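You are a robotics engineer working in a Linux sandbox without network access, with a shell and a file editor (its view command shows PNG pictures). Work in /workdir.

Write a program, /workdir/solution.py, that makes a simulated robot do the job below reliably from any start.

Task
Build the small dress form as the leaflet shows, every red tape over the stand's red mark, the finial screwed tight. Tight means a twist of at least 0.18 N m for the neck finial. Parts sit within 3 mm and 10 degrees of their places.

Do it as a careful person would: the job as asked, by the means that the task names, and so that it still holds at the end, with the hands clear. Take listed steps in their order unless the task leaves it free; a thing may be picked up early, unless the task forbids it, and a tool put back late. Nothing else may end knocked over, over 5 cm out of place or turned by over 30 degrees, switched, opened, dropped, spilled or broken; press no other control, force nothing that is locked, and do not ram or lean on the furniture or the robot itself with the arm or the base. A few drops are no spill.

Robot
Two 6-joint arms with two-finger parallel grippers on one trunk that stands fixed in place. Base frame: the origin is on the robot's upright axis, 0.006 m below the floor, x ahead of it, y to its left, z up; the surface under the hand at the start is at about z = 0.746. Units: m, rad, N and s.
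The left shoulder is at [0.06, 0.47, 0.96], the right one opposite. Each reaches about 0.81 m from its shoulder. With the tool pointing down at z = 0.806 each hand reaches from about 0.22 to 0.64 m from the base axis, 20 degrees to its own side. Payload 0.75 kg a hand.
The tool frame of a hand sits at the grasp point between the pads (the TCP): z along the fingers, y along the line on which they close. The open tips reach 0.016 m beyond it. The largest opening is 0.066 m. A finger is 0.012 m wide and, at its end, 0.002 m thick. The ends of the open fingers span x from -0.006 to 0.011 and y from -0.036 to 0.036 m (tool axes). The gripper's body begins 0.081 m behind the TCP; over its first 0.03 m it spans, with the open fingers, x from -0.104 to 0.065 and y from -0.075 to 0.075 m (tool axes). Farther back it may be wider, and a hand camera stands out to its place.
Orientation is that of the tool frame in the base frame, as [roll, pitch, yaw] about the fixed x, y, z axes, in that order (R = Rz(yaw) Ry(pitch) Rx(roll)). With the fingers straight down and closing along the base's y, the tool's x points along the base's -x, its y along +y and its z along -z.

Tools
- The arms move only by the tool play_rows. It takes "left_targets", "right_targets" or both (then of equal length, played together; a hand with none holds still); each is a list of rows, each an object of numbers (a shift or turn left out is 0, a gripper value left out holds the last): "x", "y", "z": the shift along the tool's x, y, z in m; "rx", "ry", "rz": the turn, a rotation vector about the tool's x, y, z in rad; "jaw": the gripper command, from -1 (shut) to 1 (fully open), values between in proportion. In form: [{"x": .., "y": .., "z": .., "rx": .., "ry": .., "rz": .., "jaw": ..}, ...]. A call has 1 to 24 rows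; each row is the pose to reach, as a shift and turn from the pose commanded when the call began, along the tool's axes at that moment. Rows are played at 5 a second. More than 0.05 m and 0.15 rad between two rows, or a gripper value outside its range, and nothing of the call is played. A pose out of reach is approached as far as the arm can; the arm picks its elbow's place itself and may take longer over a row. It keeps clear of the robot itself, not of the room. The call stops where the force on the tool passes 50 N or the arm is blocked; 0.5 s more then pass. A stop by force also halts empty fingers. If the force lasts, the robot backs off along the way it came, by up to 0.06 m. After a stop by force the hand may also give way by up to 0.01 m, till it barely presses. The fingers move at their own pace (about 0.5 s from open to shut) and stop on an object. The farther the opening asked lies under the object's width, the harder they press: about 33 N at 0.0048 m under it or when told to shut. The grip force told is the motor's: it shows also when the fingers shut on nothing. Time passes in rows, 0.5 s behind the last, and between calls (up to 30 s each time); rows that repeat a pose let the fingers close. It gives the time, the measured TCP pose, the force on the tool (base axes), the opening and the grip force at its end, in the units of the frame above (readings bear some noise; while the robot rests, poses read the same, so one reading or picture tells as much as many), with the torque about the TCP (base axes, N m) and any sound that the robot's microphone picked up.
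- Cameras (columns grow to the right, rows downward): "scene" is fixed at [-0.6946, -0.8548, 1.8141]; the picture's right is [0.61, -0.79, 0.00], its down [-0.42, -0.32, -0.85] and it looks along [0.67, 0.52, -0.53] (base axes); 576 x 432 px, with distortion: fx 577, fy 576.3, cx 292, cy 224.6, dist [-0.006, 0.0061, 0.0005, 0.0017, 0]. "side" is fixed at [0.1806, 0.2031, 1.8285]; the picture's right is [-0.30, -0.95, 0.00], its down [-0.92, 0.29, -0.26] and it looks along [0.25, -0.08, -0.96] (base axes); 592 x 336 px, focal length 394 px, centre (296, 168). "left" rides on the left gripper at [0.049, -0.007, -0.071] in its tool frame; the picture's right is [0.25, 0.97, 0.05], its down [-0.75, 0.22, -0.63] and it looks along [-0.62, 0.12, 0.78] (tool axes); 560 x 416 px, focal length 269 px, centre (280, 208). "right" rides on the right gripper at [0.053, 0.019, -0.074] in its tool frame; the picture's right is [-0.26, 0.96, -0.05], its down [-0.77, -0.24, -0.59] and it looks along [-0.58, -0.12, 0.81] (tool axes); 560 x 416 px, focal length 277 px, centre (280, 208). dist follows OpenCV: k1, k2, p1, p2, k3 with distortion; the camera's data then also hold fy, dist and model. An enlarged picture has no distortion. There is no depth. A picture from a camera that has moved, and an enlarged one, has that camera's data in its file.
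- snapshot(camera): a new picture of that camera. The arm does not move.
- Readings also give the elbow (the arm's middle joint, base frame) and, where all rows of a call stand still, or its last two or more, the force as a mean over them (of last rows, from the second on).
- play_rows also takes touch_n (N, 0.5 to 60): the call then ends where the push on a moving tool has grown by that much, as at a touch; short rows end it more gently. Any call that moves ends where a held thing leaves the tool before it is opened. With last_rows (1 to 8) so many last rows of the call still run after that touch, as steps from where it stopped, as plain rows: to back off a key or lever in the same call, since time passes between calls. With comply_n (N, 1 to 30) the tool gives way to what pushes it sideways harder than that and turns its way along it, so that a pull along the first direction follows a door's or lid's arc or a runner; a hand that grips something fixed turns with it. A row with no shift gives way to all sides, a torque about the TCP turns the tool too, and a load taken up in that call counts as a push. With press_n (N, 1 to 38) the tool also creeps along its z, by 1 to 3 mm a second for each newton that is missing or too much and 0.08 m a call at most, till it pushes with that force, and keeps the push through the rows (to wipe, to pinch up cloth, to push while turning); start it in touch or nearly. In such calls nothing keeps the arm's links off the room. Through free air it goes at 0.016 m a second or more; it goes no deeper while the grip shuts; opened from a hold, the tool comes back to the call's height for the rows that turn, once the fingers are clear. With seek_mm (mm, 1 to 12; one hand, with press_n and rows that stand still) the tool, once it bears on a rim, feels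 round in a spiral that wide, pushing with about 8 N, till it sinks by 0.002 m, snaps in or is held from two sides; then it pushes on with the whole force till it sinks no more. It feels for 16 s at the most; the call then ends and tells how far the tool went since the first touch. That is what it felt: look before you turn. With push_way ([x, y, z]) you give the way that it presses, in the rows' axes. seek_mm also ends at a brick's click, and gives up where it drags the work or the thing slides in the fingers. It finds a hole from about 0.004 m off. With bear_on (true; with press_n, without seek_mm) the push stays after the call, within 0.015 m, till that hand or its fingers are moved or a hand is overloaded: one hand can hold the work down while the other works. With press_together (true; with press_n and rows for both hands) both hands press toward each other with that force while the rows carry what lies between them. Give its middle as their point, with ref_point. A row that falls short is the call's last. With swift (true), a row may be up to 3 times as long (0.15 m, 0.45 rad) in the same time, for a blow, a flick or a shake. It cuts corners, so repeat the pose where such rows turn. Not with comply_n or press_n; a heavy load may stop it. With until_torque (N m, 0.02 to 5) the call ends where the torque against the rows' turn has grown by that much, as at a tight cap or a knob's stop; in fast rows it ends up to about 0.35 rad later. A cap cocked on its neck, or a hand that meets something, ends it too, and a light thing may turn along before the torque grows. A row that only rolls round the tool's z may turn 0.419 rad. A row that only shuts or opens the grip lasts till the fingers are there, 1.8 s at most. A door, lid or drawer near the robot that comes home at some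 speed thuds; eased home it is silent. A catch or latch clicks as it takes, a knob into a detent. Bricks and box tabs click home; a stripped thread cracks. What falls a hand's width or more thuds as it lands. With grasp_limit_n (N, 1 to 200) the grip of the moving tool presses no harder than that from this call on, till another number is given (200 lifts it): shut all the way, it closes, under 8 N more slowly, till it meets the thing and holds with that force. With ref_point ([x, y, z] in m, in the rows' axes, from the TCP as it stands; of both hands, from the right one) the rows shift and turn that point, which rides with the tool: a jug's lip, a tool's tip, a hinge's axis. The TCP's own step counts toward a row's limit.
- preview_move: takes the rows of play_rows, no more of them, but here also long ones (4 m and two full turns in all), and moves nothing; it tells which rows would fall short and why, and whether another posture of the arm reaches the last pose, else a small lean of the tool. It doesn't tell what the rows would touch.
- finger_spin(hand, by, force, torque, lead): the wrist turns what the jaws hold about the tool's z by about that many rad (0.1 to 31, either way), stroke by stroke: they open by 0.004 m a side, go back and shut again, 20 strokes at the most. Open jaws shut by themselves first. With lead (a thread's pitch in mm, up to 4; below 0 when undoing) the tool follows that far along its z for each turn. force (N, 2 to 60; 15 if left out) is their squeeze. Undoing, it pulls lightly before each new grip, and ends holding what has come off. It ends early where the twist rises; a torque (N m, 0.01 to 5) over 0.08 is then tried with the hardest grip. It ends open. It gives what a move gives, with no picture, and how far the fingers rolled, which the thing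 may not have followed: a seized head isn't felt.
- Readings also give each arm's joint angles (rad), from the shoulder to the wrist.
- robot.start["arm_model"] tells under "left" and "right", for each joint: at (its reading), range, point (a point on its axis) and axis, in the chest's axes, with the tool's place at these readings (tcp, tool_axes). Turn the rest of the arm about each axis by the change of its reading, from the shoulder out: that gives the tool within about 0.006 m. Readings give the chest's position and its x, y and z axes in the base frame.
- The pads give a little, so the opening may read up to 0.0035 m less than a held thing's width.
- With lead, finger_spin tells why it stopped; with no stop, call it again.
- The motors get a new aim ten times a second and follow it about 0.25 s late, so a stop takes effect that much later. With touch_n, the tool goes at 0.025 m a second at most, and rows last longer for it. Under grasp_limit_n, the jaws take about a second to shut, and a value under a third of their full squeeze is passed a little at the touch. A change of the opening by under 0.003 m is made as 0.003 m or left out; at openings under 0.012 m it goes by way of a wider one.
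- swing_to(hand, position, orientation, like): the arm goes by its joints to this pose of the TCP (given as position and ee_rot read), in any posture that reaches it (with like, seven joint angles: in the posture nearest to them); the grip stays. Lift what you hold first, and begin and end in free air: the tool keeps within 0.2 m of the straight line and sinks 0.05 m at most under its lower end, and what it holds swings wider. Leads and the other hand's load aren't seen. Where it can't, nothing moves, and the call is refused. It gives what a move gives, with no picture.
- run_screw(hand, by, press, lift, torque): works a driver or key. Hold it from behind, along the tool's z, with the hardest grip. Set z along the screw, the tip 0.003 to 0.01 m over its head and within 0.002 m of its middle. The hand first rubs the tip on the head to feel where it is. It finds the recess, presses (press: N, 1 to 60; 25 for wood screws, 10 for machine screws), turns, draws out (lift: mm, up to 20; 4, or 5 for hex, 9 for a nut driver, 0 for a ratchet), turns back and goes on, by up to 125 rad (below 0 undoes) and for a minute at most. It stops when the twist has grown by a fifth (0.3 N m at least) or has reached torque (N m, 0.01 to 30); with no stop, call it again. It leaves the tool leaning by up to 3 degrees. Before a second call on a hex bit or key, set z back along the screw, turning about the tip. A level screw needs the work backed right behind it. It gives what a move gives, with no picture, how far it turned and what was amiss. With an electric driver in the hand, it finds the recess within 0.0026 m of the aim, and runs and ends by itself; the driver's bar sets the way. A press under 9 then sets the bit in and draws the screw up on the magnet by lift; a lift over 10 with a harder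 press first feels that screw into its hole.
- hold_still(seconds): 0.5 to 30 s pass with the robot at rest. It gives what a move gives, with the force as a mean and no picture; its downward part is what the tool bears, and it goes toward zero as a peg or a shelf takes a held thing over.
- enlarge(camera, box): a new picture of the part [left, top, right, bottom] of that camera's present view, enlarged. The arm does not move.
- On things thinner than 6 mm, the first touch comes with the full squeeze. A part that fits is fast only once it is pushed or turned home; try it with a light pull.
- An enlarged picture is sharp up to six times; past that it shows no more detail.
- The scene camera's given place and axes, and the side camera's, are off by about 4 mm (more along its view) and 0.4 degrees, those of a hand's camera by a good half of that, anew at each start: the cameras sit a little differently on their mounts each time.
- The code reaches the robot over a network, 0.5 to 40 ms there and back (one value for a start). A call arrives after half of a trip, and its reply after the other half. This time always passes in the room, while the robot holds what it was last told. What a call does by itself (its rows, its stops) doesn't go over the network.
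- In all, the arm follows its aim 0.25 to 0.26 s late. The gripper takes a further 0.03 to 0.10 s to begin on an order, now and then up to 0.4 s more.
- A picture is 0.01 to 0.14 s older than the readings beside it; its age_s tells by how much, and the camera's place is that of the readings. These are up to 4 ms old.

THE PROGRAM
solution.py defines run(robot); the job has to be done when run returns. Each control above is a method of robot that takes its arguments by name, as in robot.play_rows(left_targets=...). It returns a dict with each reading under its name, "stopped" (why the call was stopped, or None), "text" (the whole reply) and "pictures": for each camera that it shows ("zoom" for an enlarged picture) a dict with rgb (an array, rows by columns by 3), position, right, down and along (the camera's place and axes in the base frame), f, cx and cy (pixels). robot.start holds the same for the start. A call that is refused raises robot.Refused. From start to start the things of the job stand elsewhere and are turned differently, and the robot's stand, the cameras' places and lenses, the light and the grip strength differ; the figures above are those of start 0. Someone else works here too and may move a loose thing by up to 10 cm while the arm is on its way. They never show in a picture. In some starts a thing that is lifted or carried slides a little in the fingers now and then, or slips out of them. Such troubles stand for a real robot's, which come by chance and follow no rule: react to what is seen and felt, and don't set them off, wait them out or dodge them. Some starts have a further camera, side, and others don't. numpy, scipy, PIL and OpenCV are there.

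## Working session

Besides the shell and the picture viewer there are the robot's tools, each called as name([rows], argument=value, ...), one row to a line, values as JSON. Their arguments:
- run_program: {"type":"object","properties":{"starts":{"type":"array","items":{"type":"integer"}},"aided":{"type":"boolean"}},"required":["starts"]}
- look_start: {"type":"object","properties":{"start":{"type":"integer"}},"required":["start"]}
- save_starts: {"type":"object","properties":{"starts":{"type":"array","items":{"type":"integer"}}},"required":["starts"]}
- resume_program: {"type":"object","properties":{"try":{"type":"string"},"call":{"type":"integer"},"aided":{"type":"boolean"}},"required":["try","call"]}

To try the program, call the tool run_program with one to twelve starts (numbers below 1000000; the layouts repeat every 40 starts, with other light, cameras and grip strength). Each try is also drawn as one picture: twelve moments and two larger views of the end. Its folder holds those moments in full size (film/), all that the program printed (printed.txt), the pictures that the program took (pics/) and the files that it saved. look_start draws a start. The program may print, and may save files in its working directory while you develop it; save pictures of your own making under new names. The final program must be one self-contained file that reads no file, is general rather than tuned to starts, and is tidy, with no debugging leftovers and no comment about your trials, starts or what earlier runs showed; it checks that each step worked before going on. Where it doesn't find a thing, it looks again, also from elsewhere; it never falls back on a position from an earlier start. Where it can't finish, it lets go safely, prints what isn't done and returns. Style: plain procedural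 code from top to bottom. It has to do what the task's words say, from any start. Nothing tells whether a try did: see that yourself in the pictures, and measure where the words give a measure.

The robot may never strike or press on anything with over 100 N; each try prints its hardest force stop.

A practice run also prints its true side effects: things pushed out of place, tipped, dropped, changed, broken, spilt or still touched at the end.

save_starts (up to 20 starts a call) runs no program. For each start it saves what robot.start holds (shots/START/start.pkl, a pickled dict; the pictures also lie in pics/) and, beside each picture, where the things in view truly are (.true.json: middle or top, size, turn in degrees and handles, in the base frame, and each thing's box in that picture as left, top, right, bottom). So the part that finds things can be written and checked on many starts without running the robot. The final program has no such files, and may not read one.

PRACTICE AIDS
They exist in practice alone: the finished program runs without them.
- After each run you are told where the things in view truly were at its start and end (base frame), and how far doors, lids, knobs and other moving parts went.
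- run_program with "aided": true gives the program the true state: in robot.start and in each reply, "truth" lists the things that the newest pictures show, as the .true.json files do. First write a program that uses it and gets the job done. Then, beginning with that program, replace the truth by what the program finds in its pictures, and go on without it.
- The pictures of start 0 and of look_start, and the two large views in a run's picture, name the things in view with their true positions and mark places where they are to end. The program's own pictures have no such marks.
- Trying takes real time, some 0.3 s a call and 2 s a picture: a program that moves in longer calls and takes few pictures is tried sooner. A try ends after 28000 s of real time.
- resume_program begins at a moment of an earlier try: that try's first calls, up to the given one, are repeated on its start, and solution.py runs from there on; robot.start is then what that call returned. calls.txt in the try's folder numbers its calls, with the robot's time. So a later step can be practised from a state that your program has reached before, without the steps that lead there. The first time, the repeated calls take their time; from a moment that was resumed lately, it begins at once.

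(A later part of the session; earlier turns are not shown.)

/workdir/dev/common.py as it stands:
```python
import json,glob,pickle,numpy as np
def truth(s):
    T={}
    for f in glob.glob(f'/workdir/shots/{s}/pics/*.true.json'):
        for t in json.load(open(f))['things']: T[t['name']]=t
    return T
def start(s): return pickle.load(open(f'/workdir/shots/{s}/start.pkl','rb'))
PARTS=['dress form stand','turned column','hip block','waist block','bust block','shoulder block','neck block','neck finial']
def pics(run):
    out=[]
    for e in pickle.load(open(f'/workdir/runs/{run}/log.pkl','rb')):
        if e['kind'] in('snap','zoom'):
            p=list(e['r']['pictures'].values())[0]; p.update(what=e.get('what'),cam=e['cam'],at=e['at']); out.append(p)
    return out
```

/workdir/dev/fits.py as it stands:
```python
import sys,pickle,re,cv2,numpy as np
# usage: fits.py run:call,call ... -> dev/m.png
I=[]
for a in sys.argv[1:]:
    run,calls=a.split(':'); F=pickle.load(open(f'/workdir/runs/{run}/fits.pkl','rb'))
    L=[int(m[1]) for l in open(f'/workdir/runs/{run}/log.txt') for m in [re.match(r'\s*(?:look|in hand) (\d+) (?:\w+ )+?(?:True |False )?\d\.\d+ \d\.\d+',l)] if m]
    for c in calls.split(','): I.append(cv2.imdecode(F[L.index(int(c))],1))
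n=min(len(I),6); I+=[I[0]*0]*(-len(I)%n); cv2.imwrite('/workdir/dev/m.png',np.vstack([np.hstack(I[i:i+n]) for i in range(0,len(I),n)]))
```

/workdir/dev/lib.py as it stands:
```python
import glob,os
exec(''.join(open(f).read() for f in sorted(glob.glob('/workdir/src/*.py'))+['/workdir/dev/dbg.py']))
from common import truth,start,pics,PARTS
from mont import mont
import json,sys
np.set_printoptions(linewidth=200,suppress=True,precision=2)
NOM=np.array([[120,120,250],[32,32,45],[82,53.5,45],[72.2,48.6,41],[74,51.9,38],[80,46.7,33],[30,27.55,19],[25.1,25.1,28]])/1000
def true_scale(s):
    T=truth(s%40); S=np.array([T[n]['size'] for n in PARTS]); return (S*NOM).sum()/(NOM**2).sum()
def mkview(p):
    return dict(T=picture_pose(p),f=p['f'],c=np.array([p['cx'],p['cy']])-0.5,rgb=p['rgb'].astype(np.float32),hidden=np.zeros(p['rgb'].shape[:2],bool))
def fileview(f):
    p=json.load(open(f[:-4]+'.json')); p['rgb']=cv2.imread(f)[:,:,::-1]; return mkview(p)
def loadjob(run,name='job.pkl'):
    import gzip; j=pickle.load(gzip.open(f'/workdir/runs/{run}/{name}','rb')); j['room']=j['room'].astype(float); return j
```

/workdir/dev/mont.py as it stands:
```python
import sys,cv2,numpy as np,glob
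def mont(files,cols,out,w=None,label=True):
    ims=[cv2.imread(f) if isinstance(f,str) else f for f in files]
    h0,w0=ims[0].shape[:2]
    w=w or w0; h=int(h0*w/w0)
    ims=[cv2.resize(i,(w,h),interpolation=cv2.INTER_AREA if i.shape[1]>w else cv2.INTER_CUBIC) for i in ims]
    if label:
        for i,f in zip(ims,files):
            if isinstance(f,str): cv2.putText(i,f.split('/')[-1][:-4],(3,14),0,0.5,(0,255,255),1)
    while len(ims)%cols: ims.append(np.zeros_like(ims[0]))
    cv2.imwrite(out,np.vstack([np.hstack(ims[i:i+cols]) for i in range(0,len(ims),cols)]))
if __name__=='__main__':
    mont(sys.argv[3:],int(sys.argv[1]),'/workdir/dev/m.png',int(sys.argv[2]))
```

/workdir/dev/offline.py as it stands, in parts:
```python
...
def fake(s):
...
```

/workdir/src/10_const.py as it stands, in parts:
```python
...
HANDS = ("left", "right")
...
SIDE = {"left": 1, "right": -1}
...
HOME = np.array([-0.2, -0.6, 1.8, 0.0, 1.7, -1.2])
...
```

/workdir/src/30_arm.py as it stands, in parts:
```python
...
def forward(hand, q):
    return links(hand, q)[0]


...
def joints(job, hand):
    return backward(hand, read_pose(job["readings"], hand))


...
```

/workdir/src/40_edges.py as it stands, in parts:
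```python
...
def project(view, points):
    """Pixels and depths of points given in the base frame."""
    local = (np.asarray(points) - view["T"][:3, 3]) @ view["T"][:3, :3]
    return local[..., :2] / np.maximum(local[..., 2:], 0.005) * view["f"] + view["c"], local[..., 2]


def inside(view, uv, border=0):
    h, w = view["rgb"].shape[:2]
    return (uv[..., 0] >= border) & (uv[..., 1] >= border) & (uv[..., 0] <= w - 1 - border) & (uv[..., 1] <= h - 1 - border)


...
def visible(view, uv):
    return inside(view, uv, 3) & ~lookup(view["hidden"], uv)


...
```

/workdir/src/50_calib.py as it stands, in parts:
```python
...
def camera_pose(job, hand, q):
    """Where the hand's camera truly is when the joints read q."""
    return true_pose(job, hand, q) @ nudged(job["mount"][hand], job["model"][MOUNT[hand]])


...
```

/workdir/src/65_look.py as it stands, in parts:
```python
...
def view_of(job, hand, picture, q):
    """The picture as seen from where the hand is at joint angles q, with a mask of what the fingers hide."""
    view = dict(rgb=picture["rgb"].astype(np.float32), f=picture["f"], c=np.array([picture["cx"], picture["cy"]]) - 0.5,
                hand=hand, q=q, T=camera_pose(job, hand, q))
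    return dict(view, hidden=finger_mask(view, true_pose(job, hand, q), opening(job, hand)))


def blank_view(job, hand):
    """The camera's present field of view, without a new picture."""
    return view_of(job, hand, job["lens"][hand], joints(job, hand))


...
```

View /workdir/dev/m.png

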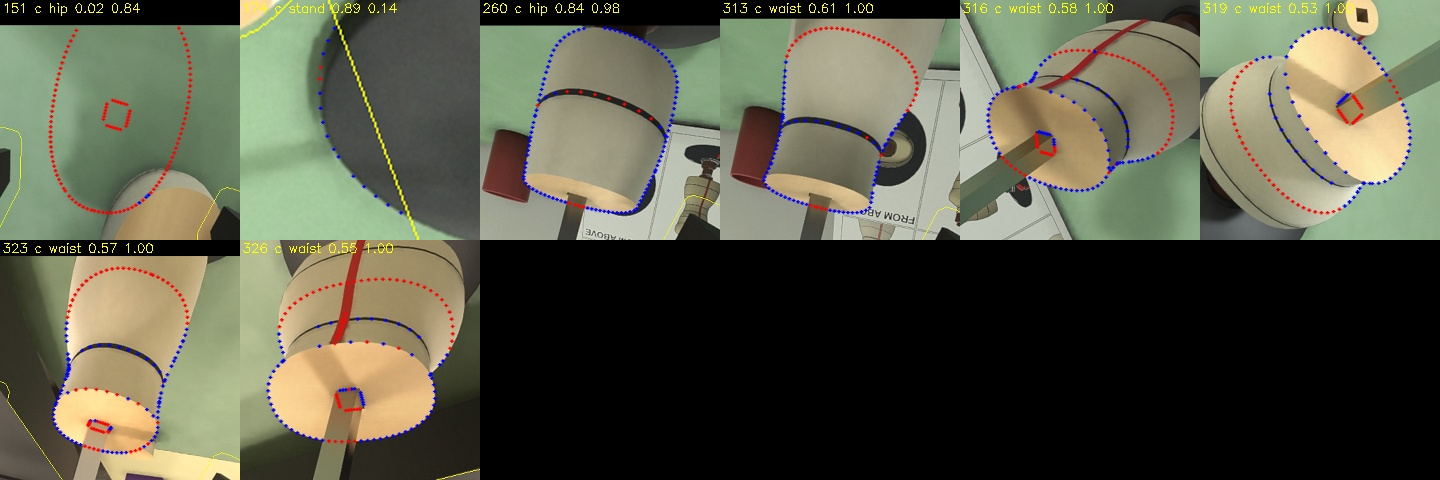

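```bash
cd /workdir && cat > /tmp/w.py <<'EOF'
import sys; sys.path.insert(0,'/workdir/dev')
from lib import *
job=loadjob('025_start0','job204.pkl')
v=blank_view(job,'right'); print(v['T'][:3,3],joints(job,'right'),project(v,job['places']['stand'][:3,3]))
for q6,q5 in((-1.2,1.7),(-1.2,1.2)):
  for q4 in (0,0.5,-0.5):
    q=HOME.copy(); q[3:]=q4,q5,q6; v=view_of(job,'right',job['lens']['right'],q)
    P=np.array([[x,y,0.75] for x in(0.28,0.45,0.6) for y in(-0.35,0,0.35)]); uv=project(v,P)[0]; print(q[3:],visible(v,uv)*1,uv.round().astype(int).tolist())
EOF
python3 /tmp/w.py; grep -h 'in hand' runs/025_start{3,5,27}/log.txt | sed 's/  */ /g' | awk '{print}' | cut -c1-130 | grep -v 'opening 0.06[56]' | grep -v 'opening 0.052 '; grep -h -B3 -A3 '^ look 240' runs/025_start5/log.txt | cut -c1-140; grep -h '>' runs/025_start27/log.txt | head -12
```

```text
[ 0.2  -0.55  1.22] [-0.21 -0.6   1.8   0.01  1.7  -1.21] (array([435.32, 270.96]), array(0.76))
[ 0.   1.7 -1.2] [1 0 0 1 0 0 1 1 0] [[388, 95], [482, 216], [541, 291], [311, 153], [407, 244], [470, 305], [264, 188], [356, 262], [421, 314]]
[ 0.5  1.7 -1.2] [0 1 0 0 1 0 1 1 0] [[286, -129], [388, 68], [426, 141], [194, -19], [317, 107], [371, 162], [142, 43], [270, 133], [332, 177]]
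[-0.5  1.7 -1.2] [0 0 0 0 0 0 1 0 0] [[486, 246], [654, 411], [842, 596], [402, 290], [534, 427], [680, 578], [349, 318], [460, 437], [582, 566]]
[ 0.   1.2 -1.2] [0 0 0 1 0 0 1 0 0] [[703, -37], [748, 205], [771, 332], [494, 58], [572, 211], [622, 308], [405, 99], [484, 214], [538, 294]]
[ 0.5  1.2 -1.2] [0 0 0 0 0 0 0 1 1] [[826, -790], [711, -86], [685, 72], [426, -275], [523, -9], [561, 93], [315, -131], [431, 28], [487, 105]]
[-0.5  1.2 -1.2] [0 0 0 0 0 0 0 0 0] [[747, 248], [919, 547], [1103, 868], [546, 262], [656, 461], [770, 669], [454, 268], [537, 422], [623, 581]]
 in hand 164 column 0.99 0.84 opening 0.0521 moved [ 0.4 -1.4 0.2 0.1 0.2 -1.4] err [-2.3 3.3 -0.2 -0. 0. ]
 in hand 167 column 0.89 0.52 opening 0.0305 moved [ 0.8 0.2 0.3 -0.2 -0. -0.3] err [-1.3 2.7 -0. -0. 0. ]
 in hand 170 column 0.56 0.44 opening 0.0263 moved [ 0.5 1.4 -4.3 1. -0.4 -0.5] err [ 0.9 1.2 -1.5 -0. 10. ]
 in hand 190 column 0.95 1.0 opening 0.0521 moved [-0.4 -0.4 -0.3 0. 0.2 -1. ] err [ 0.6 4.2 -0.4 -0. 0. ]
 in hand 193 column 0.99 0.47 opening 0.028 moved [-0.5 0.5 -0.1 0.4 -0.1 -0.1] err [ 0.4 4.2 0.2 -0. 0. ]
 in hand 196 column 0.94 0.48 opening 0.028 moved [ 0.2 -0.2 -0.1 0.1 -0.4 0.2] err [ 0.7 3.6 0. -0. 0. ]
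 in hand 222 hip 0.98 0.71 opening 0.0538 moved [ 0.7 -0.4 0.5 0. -0. -0.1] err [-1.8 3.3 0.5 1. 0. ]
 in hand 225 hip 0.94 0.71 opening 0.0538 moved [-0. 0.1 -0.8 2.4 1.2 -0.1] err [ 0.3 5.3 -0.3 1.2 3. ]
 in hand 248 hip 0.92 0.66 opening 0.054 moved [-0.7 0. 0.1 -0. 0.1 0.2] err [0.4 5.3 0.3 1. 0. ]
 in hand 252 hip 0.69 0.66 opening 0.054 moved [ 0.1 -0.2 -0.4 0.2 -0.1 -0.3] err [ 1. 3.3 -0.3 1.3 0. ]
 in hand 276 waist 0.97 0.73 opening 0.0437 moved [ 0.5 -0.5 0.7 -0. 0.2 -0.3] err [-3.4 3.8 -0.3 1.1 1. ]
 in hand 279 waist 0.98 0.7 opening 0.0426 moved [-0.1 -0.4 -1.3 1.5 -3.5 0.7] err [0. 3.8 0.2 0.7 4. ]
 in hand 304 waist 0.94 0.63 opening 0.0412 moved [-0.7 -0.5 -0. -0.2 -0.2 -1. ] err [0.3 3.8 0.7 0.2 0. ]
 in hand 308 waist 0.87 0.63 opening 0.0412 moved [ 0.1 0.1 -0.5 0.1 -0.1 0.2] err [ 0.2 2.7 0.1 -0. 0. ]
 in hand 196 column 0.92 1.0 opening 0.0517 moved [ 0. 0.1 -0.1 -0. -0. 0.3] err [-1.1 -3.5 0.1 0. 0. ]
 in hand 199 column 0.99 0.44 opening 0.0271 moved [ 0.2 -1.7 -0.9 -0.4 0.1 -0.3] err [-0.5 -3.6 0.2 0. 0. ]
 in hand 202 column 1.0 0.44 opening 0.027 moved [ 0.1 0.1 -0.2 -0.2 0.1 -0.2] err [-0.3 -3.7 1.3 0. 0. ]
 in hand 228 hip 0.91 0.72 opening 0.0526 moved [-0.7 1.5 0.1 0.1 0.1 0. ] err [-1.3 -2.1 0.8 -0.5 0. ]
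 in hand 230 hip 0.93 0.72 opening 0.0526 moved [-0. 0.2 -0.1 0.1 0. 0.2] err [-0.7 -3. 0.9 0.4 0. ]
 in hand 256 hip 0.89 0.63 opening 0.0529 moved [-0.6 -0.9 0.4 -0.3 0.4 -0.1] err [-0.9 -2.8 0.5 -0.6 1. ]
 in hand 260 hip 0.91 0.64 opening 0.0529 moved [ 0. -0. -0.3 -0.2 0.1 -0.4] err [-0.5 -3.1 0.7 0. 1. ]
 in hand 293 waist 0.97 0.72 opening 0.043 moved [-0.6 0.4 -0.2 -0. -0. 0.3] err [ 0.8 -2.3 0.9 0.4 0. ]
 in hand 295 waist 0.97 0.72 opening 0.043 moved [ 0.3 0.1 -0.2 0. -0.1 0.1] err [ 0. -1.9 0.6 0.4 0. ]
 in hand 323 waist 0.79 0.62 opening 0.0398 moved [-1.7 -0.4 -0.4 0.3 0.1 0.6] err [ 0.5 -3.1 0.2 -0.9 0. ]
 in hand 327 waist 0.78 0.62 opening 0.0396 moved [ 0.1 0.2 -0.1 -0. 0.1 0.1] err [-1.1 -2.8 0.1 -0.5 0. ]
 in hand 200 shoulder 0.95 0.76 opening 0.0443 moved [-0.4 0.4 -0.3 -0.1 -0. 0.1] err [ 7. -2.4 -1.2 -0.3 1. ]
 in hand 202 shoulder 0.94 0.77 opening 0.0443 moved [ 0.1 0.3 -0.1 0.2 -0. 0.1] err [ 5.6 -2.5 -0.9 -0.5 0. ]
 in hand 246 column 0.98 1.0 opening 0.0518 moved [ 0.2 0. -0.1 -0. 0.1 0.3] err [ 7.3 -2.5 -0.3 0. 0. ]
 in hand 249 column 0.98 0.54 opening 0.0281 moved [-2.2 0.9 -1.9 0.9 0.9 0.2] err [ 7.2 -2.6 -0.1 0. 1. ]
 in hand 253 column 0.99 0.54 opening 0.0281 moved [ 0.1 0.5 -0.1 0. 0.2 0.1] err [ 7.4 -1.7 0.5 0. 0. ]
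 in hand 296 hip 0.78 0.66 opening 0.0547 moved [ 0. 0.7 -0.2 0.2 0.1 -0. ] err [ 5.7 -3.1 0.3 0.1 1. ]
 in hand 300 hip 0.81 0.66 opening 0.0547 moved [-0.1 -0.4 -0.2 0.1 -0.1 -0. ] err [ 5.4 -3.2 1.1 -0. 1. ]
 in hand 338 waist 0.91 0.61 opening 0.0432 moved [-0.4 0.3 -0.1 0.3 -0.1 1. ] err [ 6.4 -1.6 0.4 0.4 0. ]
 in hand 342 waist 0.89 0.63 opening 0.0432 moved [-0.2 0.3 -0.3 0. 0.1 2. ] err [ 6.5 -2.1 0. 2.4 1. ]
 > set_down right call 228 t 238 cpu 36
  in hand 230 hip 0.93 0.72 opening 0.0526 moved [-0.   0.2 -0.1  0.1  0.   0.2] err [-0.7 -3.   0.9  0.4  0. ]
  look 237 right hip True 0.93 0.92 off [-0.2  0.1  0.   0.2  0.  -0.2] err [-0.9 -3.   0.1 -0.5  0. ]
 look 240 right stand False 0.64 0.94 plain True
 look 244 right stand True 0.85 0.89 off [ 0.  -0.9 -0.2  0.   0.   0.1] err [ 0.1 -3.7  0.1  0.   0. ]
 look 247 right stand True 0.84 0.93 off [-0.6  0.7 -0.2  0.1  0.1 -0. ] err [-0.5 -2.9  0.4 -0.   0. ]
 > take right hip call 247 t 281 cpu 38
 > clear_hands call 2 t 3 cpu 0
 > survey call 8 t 20 cpu 0
 > make_sure_of waist call 182 t 119 cpu 34
 > slide_stand call 185 t 129 cpu 34
  > clear_space call 185 t 129 cpu 38
   > take right shoulder call 185 t 129 cpu 39
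   > set_down right call 200 t 162 cpu 39
 > take left column call 238 t 241 cpu 41
 > thread_on left call 249 t 258 cpu 41
 > take right hip call 282 t 324 cpu 42
 > thread_on right call 296 t 348 cpu 43
 > take right waist call 328 t 413 cpu 44
```

```bash
cd /workdir && cat > /tmp/w.py <<'EOF'
import sys; sys.path.insert(0,'/workdir/dev')
from offline import *
V=[]
for s in (0,3,5,8,11,14):
    job=fake(s)
    for h in HANDS:
        v=view_of(job,h,job['lens'][h],HOME); v['hidden']=ndimage.binary_dilation(v['hidden'],iterations=15); V.append((job,h,v))
P=np.array([[x,y,0.75] for x in np.linspace(0.26,0.54,6) for y in np.linspace(-0.38,0.25,10)])
R=[]
for q4 in np.arange(-1.6,1.61,0.2):
  for q5 in np.arange(0.9,2.01,0.15):
    for q6 in np.arange(-2.4,2.41,0.3):
        q=HOME.copy(); q[3:]=q4,q5,q6; c=[]
        for job,h,v in V:
            v['T']=camera_pose(job,h,q); uv,d=project(v,P*[1,SIDE[h],1]); c.append((visible(v,uv)&inside(v,uv,25)&(d>0)).mean())
        R.append((np.mean(c),min(c),q4,q5,q6,*forward('left',q)[:3,3]))
R=np.array(R); print(R[np.argsort(-R[:,0]+0.01*abs(R[:,2])+0.005*abs(R[:,4]))[:12]])
EOF
python3 /tmp/w.py; python3 dev/fits.py 025_start5:240 025_start3:170,252 025_start27:342 025_start0:237,291
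```

```text
[[ 0.98  0.9   0.4   1.8  -1.8   0.25  0.43  1.17]
 [ 0.97  0.93  0.2   1.8  -1.8   0.25  0.47  1.16]
 [ 0.97  0.83  1.4   1.8   1.5   0.22  0.31  1.3 ]
 [ 0.96  0.87 -0.    1.65 -1.8   0.27  0.51  1.16]
 [ 0.96  0.88 -0.    1.95 -1.5   0.21  0.5   1.15]
 [ 0.96  0.93  0.2   1.35 -2.4   0.33  0.49  1.19]
 [ 0.95  0.92 -0.    1.8  -1.8   0.24  0.51  1.15]
 [ 0.96  0.92  1.4   1.95  1.2   0.2   0.31  1.29]
 [ 0.96  0.92  1.2   1.65  1.5   0.26  0.32  1.28]
 [ 0.95  0.82 -0.    1.5  -2.1   0.3   0.52  1.17]
 [ 0.95  0.9   0.4   1.65 -2.1   0.28  0.44  1.17]
 [ 0.94  0.87  0.2   1.65 -2.1   0.28  0.47  1.16]]
```

View /workdir/dev/m.png

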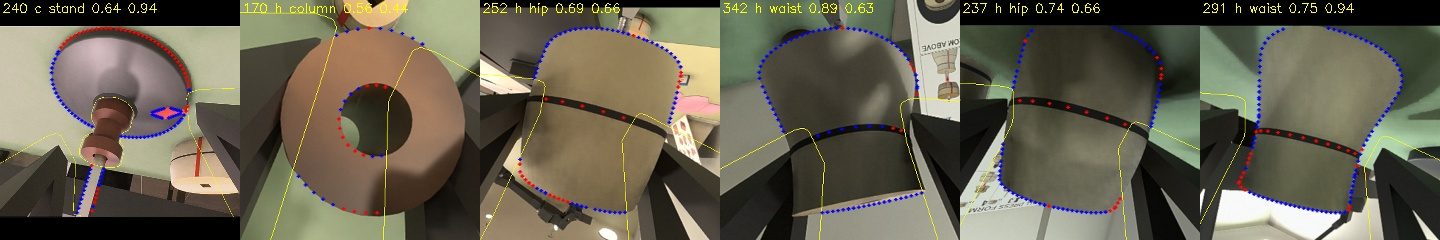

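```bash
cd /workdir && wc -l src/*.py && cat src/00_head.py src/10_const.py src/15_shapes.py src/20_geom.py src/30_arm.py
```

```text
    7 src/00_head.py
   58 src/10_const.py
   41 src/15_shapes.py
   93 src/20_geom.py
   83 src/30_arm.py
  243 src/40_edges.py
   77 src/45_table.py
   53 src/50_calib.py
  126 src/55_map.py
  138 src/60_move.py
  244 src/65_look.py
  189 src/70_plan.py
  256 src/80_do.py
   77 src/88_job.py
 1685 total
"""Builds the small dress form: column, hip, waist, bust, shoulder and neck go on the stand's rod, then the finial."""
import cv2
import numpy as np
from scipy import ndimage
from scipy.sparse.csgraph import dijkstra
from scipy.spatial.transform import Rotation


UP = np.array([0.0, 0.0, 1.0])

# The arms: shoulder places, link lengths and joint ranges.
HANDS = ("left", "right")
OTHER = {"left": "right", "right": "left"}
SIDE = {"left": 1, "right": -1}
SHOULDER = {hand: np.array([0.06, 0.47 * SIDE[hand], 0.96]) for hand in HANDS}
UPPER_ARM, UPPER_ARM_SLANT = np.hypot(0.3, 0.05955), np.arctan2(0.05955, 0.3)
FOREARM, HAND_LENGTH = 0.3, 0.1997
JOINT_LOW = np.array([-3.054, -1.815, 0.035, -3.054, -1.8326, -3.054])
JOINT_HIGH = np.array([3.054, 1.2217, 3.107, 3.054, 2.199, 3.054])
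HOME = np.array([-0.2, -0.6, 1.8, 0.0, 1.7, -1.2])
LEVERS = np.array([0.45, 0.45, 0.35, 0.22, 0.22, 0.18])
# A joint's aim has to lead it by SAG, and by FRICTION more in the way it is to move; the second rows count per m of reach.
SAG = np.array([[0, -0.002, -0.006, 0, 0, 0], [0, -0.059, 0, 0, 0, 0]])
FRICTION = np.array([[0.0015, 0.008, 0.0045, 0.0008, 0.0025, 0.0015], [0, 0.027, 0, 0, 0, 0]])
FULL_OPENING, PAD_MIDDLE = 0.066, 0.0025

# The gripper in its tool frame, in mm. A finger is given by sections (z, x from, x to, y from, y to) outward of its pad.
FINGER_SECTIONS = [(17, -4, 11, 0, 3), (-35, -19, 25, 1, 24), (-44, -22, 31, 2, 28), (-53, -20, 26, 2, 28), (-72, -14, 22, 3, 28)]
FINGER = np.array([[(x, y, s[0]) for x in s[1:3] for y in s[3:]] for s in FINGER_SECTIONS]) / 1000

# Balls (x, y, z, radius) that cover a finger, and the rest of the hand.
FINGER_BALLS = np.array([(-2, 1, 14, 2), (9, 1, 14, 2), (-3, 5, 1, 6), (10, 5, 1, 6), (-5, 8, -14, 9), (12, 8, -14, 9), (-7, 12, -30, 12),
                         (13, 12, -30, 12), (-9, 15, -45, 14), (18, 15, -45, 14), (4, 17, -63, 17)]) / 1000
HAND_BALLS = np.array([(4, y, -90, 22) for y in (-61, -37, -12, 12, 37, 61)] + [(55, y, -79, 13) for y in (-15, 0, 15)]
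                      + [(x, y, z, 20) for x, z in ((-93, -109), (-73, -118)) for y in (-10, 10)]
                      + [(35, 0, -85, 9), (-48, 0, -120, 14), (-8, 0, -117, 32), (0, 0, -158, 33), (0, 0, -200, 38)]) / 1000
LINK_RADIUS = 0.04
DECK_FRONT, DECK_TOP = 0.175, 0.835

# What is calibrated, in one vector: each arm's joint offsets, camera mount and foot, the table's height, the parts' scale.
OFFSETS = {"left": slice(0, 6), "right": slice(18, 24)}
MOUNT = {"left": slice(6, 12), "right": slice(24, 30)}
FOOT = {"left": slice(12, 18), "right": slice(30, 36)}
TABLE, SCALE = 36, 37
PRIOR = np.r_[np.zeros(36), 0.746, 1.0]
PRIOR_SPREAD = np.r_[np.tile(np.repeat([0.008, 0.045, 0.003, 0.005, 0.005, 0.004], 3), 2), 0.02, 0.06]

# The map of the room: cells of this size, from this corner on.
CELL = 0.008
MAP_CORNER, MAP_CELLS = np.array([-0.1, -0.9]), (145, 225, 64)
TALLEST_THING = 0.29

# Where the left hand looks from at first (x, y, heading, dip); the right one mirrors it.
SURVEY = [(0.22, 0.40, 0, 95), (0.33, 0.30, 0, 75), (0.33, 0.36, -90, 85), (0.36, 0.17, -150, 100), (0.34, 0.10, -30, 80),
          (0.38, 0.15, 80, 100)]
SURVEY_HEIGHT = 1.10

# The straight way in to a grip, the lift after it, and the height over the rod's tip at which a part arrives.
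APPROACH, LIFT, HOVER = 0.07, 0.05, 0.025
NEW_GRIP = 1.0
# The shifts by which a part feels for the rod's tip, in turn.
PECKS = [radius * np.array([np.cos(a), np.sin(a), 0]) for radius, count in ((0, 1), (0.0022, 5), (0.0045, 9))
         for a in np.arange(count) * 4 * np.pi / count]
# The hand's turn in one stroke on the finial, and the twist beyond that of free running at which it is left.
STROKE, TIGHT = 3.0, 0.225

# The parts' shapes in mm, at scale 1. A row is (z, radius), or (z, half length, depth in front, depth behind).
# A part's x runs along its length; its red tape or mark is on the side of -y.
SHAPES = {
    "stand": dict(rows=[(0, 60), (6.9, 60), (8, 59.5), (16, 18), (20, 17.5), (20.1, 4), (235.5, 4), (240.5, 2.5), (240.6, 2.9),
                  (249, 2.9), (250, 2)], square=(5, 6, 7), samples=260, diamond=(58.4, 29.8, 8.1, 44.1, 10, 13.7, 16)),
    "column": dict(rows=[(0, 15.9), (10, 15.9), (15, 10.9), (30, 11), (35, 15.9), (45, 16)], bore=6.2),
    "hip": dict(rows=[(0, 40, 24, 27.9), (7.5, 40.8, 24.4, 28.8), (15, 41, 24.5, 28.9), (22.5, 40.9, 24.5, 29),
                (30, 39.9, 24.3, 28.2), (37.5, 38.1, 23.8, 26.9), (45, 36.1, 23.3, 25.3)], power=2.3, hole=4.4, band=19.9),
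    "waist": dict(rows=[(0, 36.1, 23.3, 25.4), (5.9, 33.6, 22.4, 23.4), (11.7, 30.8, 21.4, 21.1), (17.6, 28.4, 20.3, 19.3),
                  (23.4, 27.6, 20.1, 18.6), (29.3, 27.9, 20.3, 18.7), (35.1, 28.6, 20.8, 18.9), (41, 29.9, 22.1, 19.5)],
                  power=2.3, hole=4.4, band=23),
    "bust": dict(rows=[(0, 29.9, 22.1, 19.5), (5.4, 31.4, 24.9, 20.3), (10.9, 32.9, 26.5, 21.1), (16.3, 34.3, 29, 21.8),
                 (21.7, 35, 28.8, 22.4), (27.1, 35.3, 27.4, 22.8), (32.6, 35.8, 25.5, 22.9), (38, 37.1, 23.9, 23)], power=2.3,
                 hole=4.4, band=17.8),
    "shoulder": dict(rows=[(0, 37, 23.9, 22.9), (6, 39, 21.9, 22.3), (12, 40, 20.2, 21.5), (16, 39.7, 19.1, 20.7),
                     (19, 39, 18.3, 19.9), (22, 37.9, 17.6, 19), (25, 34, 16.7, 17.8), (29, 24.8, 15.3, 16),
                     (33, 14.9, 13.7, 13.8)], power=2.3, hole=4.4),
    "neck": dict(rows=[(0, 15, 13.7, 13.8), (3, 13.7, 13.3, 13.3), (7, 13, 12.9, 12.9), (13, 12.6, 12.6, 12.5),
                 (19, 12.5, 12.5, 12.5)], power=2.3, hole=4.4, band=3.9),
    "finial": dict(rows=[(0, 12.4), (15, 12.4), (16, 11.9), (19, 4.8), (23.9, 7), (28, 3)]),
}
ORDER = ("column", "hip", "waist", "bust", "shoulder", "neck", "finial")
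THINGS = ("stand",) + ORDER
ROUND = ("column", "finial")
SEAT = dict(zip(ORDER, 0.02 + np.cumsum([0] + [SHAPES[name]["rows"][-1][0] / 1000 for name in ORDER])))
GRIP_HEIGHT = dict(column=0.0225, hip=0.024, waist=0.026, bust=0.022, shoulder=0.016, neck=0.012, finial=0.01)
GRIP_DIPS = np.radians([28, 34, 45, 60, 75, 90, 110, 125, 139])
GRIP_SKEWS = np.radians([0, -9, 9, -18, 18, -27, 27, -36, 36])
# In how many ways round a thing has nearly the same outline, and how many turns of 15 degrees a search has to try.
LOOK_ALIKES = dict(stand=48, column=1, hip=2, waist=2, bust=2, shoulder=2, neck=4, finial=1)
SEARCH_TURNS = dict(stand=1, column=1, hip=24, waist=24, bust=24, shoulder=24, neck=6, finial=1)
OUTLINE, RIM, HOLE, BAND, TAPE, DIAMOND = range(6)
BAND_PROUD, TAPE_PROUD = 0.0002, 0.0006
LOOSE_FIT = (0.02, 0.02, 0.02, 0.06, 0.06, 0.3)
CLOSE_FIT = (0.003, 0.003, 0.003, 0.05, 0.05, 0.1)


class Setback(Exception):
    """A step did not work out; the job goes on from how things are now."""


# ---------------------------------------------------------------- poses

def rot(vector):
    return cv2.Rodrigues(np.asarray(vector, float))[0]


def rotvec(R):
    return Rotation.from_matrix(R).as_rotvec()


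def rot_in_plane(angle, i, j):
    R = np.zeros(np.shape(angle) + (3, 3))
    R[..., i, i] = R[..., j, j] = np.cos(angle)
    R[..., j, i], R[..., i, j], R[..., 3 - i - j, 3 - i - j] = np.sin(angle), -np.sin(angle), 1
    return R


def rot_y(angle):
    return rot_in_plane(angle, 2, 0)


def rot_z(angle):
    return rot_in_plane(angle, 0, 1)


def pointing(heading, dip, roll=0.0):
    """Axes of a tool that points along a heading and dips below the level; unrolled, its fingers close level."""
    return rot_z(heading) @ rot_y(np.pi / 2 + dip) @ rot_z(roll)


def pose(R, p):
    T = np.zeros(np.broadcast_shapes(np.shape(R)[:-2], np.shape(p)[:-1]) + (4, 4))
    T[..., :3, :3], T[..., :3, 3], T[..., 3, 3] = R, p, 1
    return T


def inverse(T):
    return pose(T[:3, :3].T, -T[:3, :3].T @ T[:3, 3])


def carry(T, points):
    return np.asarray(points) @ T[:3, :3].T + T[:3, 3]


def shifted(T, shift):
    return pose(T[..., :3, :3], T[..., :3, 3] + shift)


def raised(T, height):
    return shifted(T, UP * height)


def backed(T, distance):
    return shifted(T, -T[..., :3, 2] * np.asarray(distance)[..., None])


def nudged(T, twist):
    """T shifted by twist[:3] and turned about its own origin by twist[3:]."""
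    return pose(rot(twist[3:]) @ T[:3, :3], T[:3, 3] + twist[:3])


def twist_between(A, B):
    return np.r_[B[:3, 3] - A[:3, 3], rotvec(B[:3, :3] @ A[:3, :3].T)]


def spun(T, angle):
    return pose(T[..., :3, :3] @ rot_z(angle), T[..., :3, 3])


def norm(v):
    return np.linalg.norm(v, axis=-1)


def unit(v):
    return v / np.maximum(norm(v), 1e-12)[..., None]


def wrap(a):
    return (a + np.pi) % (2 * np.pi) - np.pi


def circle(count):
    return np.arange(count) * 2 * np.pi / count


def yaw_of(T):
    return np.arctan2(T[..., 1, 0], T[..., 0, 0])


def cross_matrix(v):
    return np.array([[0, -v[2], v[1]], [v[2], 0, -v[0]], [-v[1], v[0], 0]])


# ---------------------------------------------------------------- the arms' geometry

def links(hand, q):
    """For joint angles of any leading shape: the tool's pose, the elbow, the wrist and the forearm's axes."""
    way = -SIDE[hand]
    waist = rot_z(way * q[..., 0])
    elbow = SHOULDER[hand] + (waist @ rot_y(q[..., 1] + UPPER_ARM_SLANT))[..., 2] * UPPER_ARM
    forearm = waist @ rot_y(q[..., 1] + q[..., 2]) @ rot_z(way * q[..., 3])
    wrist = elbow + forearm[..., 2] * FOREARM
    R = forearm @ rot_y(q[..., 4]) @ rot_z(way * q[..., 5])
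    return pose(R, wrist + R[..., 2] * HAND_LENGTH), elbow, wrist, forearm


def forward(hand, q):
    return links(hand, q)[0]


def jacobian(hand, q, point):
    T, elbow, wrist, forearm = links(hand, q)
    way = -SIDE[hand]
    level = rot_z(way * q[0])[:, 1]
    axes = np.array([way * UP, level, level, way * forearm[:, 2], forearm[:, 1], way * T[:3, 2]])
    return np.c_[np.cross(axes, point - np.array([SHOULDER[hand]] * 2 + [elbow] + [wrist] * 3)), axes].T


def backward(hand, T):
    """Joint angles for tool poses of any leading shape; out of reach, the arm is stretched."""
    way, R = -SIDE[hand], T[..., :3, :3]
    w = T[..., :3, 3] - R[..., 2] * HAND_LENGTH - SHOULDER[hand]
    heading = np.arctan2(w[..., 1], w[..., 0])
    bend = np.arccos(np.clip((norm(w) ** 2 - UPPER_ARM ** 2 - FOREARM ** 2) / (2 * UPPER_ARM * FOREARM), -1, 1))
    lean = np.arctan2(norm(w[..., :2]), w[..., 2]) - np.arctan2(FOREARM * np.sin(bend), UPPER_ARM + FOREARM * np.cos(bend))
    W = rot_y(-lean - bend) @ rot_z(-heading) @ R
    return np.stack([way * heading, lean - UPPER_ARM_SLANT, bend + UPPER_ARM_SLANT, way * np.arctan2(W[..., 1, 2], W[..., 0, 2]),
                     np.arccos(np.clip(W[..., 2, 2], -1, 1)), way * np.arctan2(W[..., 2, 1], -W[..., 2, 0])], -1)


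def joint_room(q):
    """How far joint angles keep from their ends, from a stretched elbow and from a straight wrist."""
    ends = np.minimum(q - JOINT_LOW, JOINT_HIGH - q).min(-1)
    return np.minimum(ends - 0.05, np.minimum(q[..., 2] - UPPER_ARM_SLANT - 0.25, q[..., 4] - 0.13))


def foot_error(job, hand):
    return nudged(pose(np.eye(3), SHOULDER[hand]), job["model"][FOOT[hand]]) @ pose(np.eye(3), -SHOULDER[hand])


def true_pose(job, hand, q):
    """Where the tool truly is when the joints read q."""
    return foot_error(job, hand) @ forward(hand, q + job["model"][OFFSETS[hand]])


def joints_for(job, hand, T):
    """What the joints read when the tool truly is at T."""
    return backward(hand, inverse(foot_error(job, hand)) @ T) - job["model"][OFFSETS[hand]]


def read_pose(readings, hand):
    return pose(Rotation.from_euler("xyz", readings[hand + "_ee_rot"]).as_matrix(), readings[hand + "_position"])


def joints(job, hand):
    return backward(hand, read_pose(job["readings"], hand))


def tool_pose(job, hand):
    return true_pose(job, hand, joints(job, hand))


def opening(job, hand):
    return job["readings"][hand + "_opening"]



def held_pose(job, hand):
    return tool_pose(job, hand) @ job["held"][hand][1]


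def tool_for(job, hand, T):
    """The tool pose that brings the held part to T."""
    return T @ inverse(job["held"][hand][1])
```

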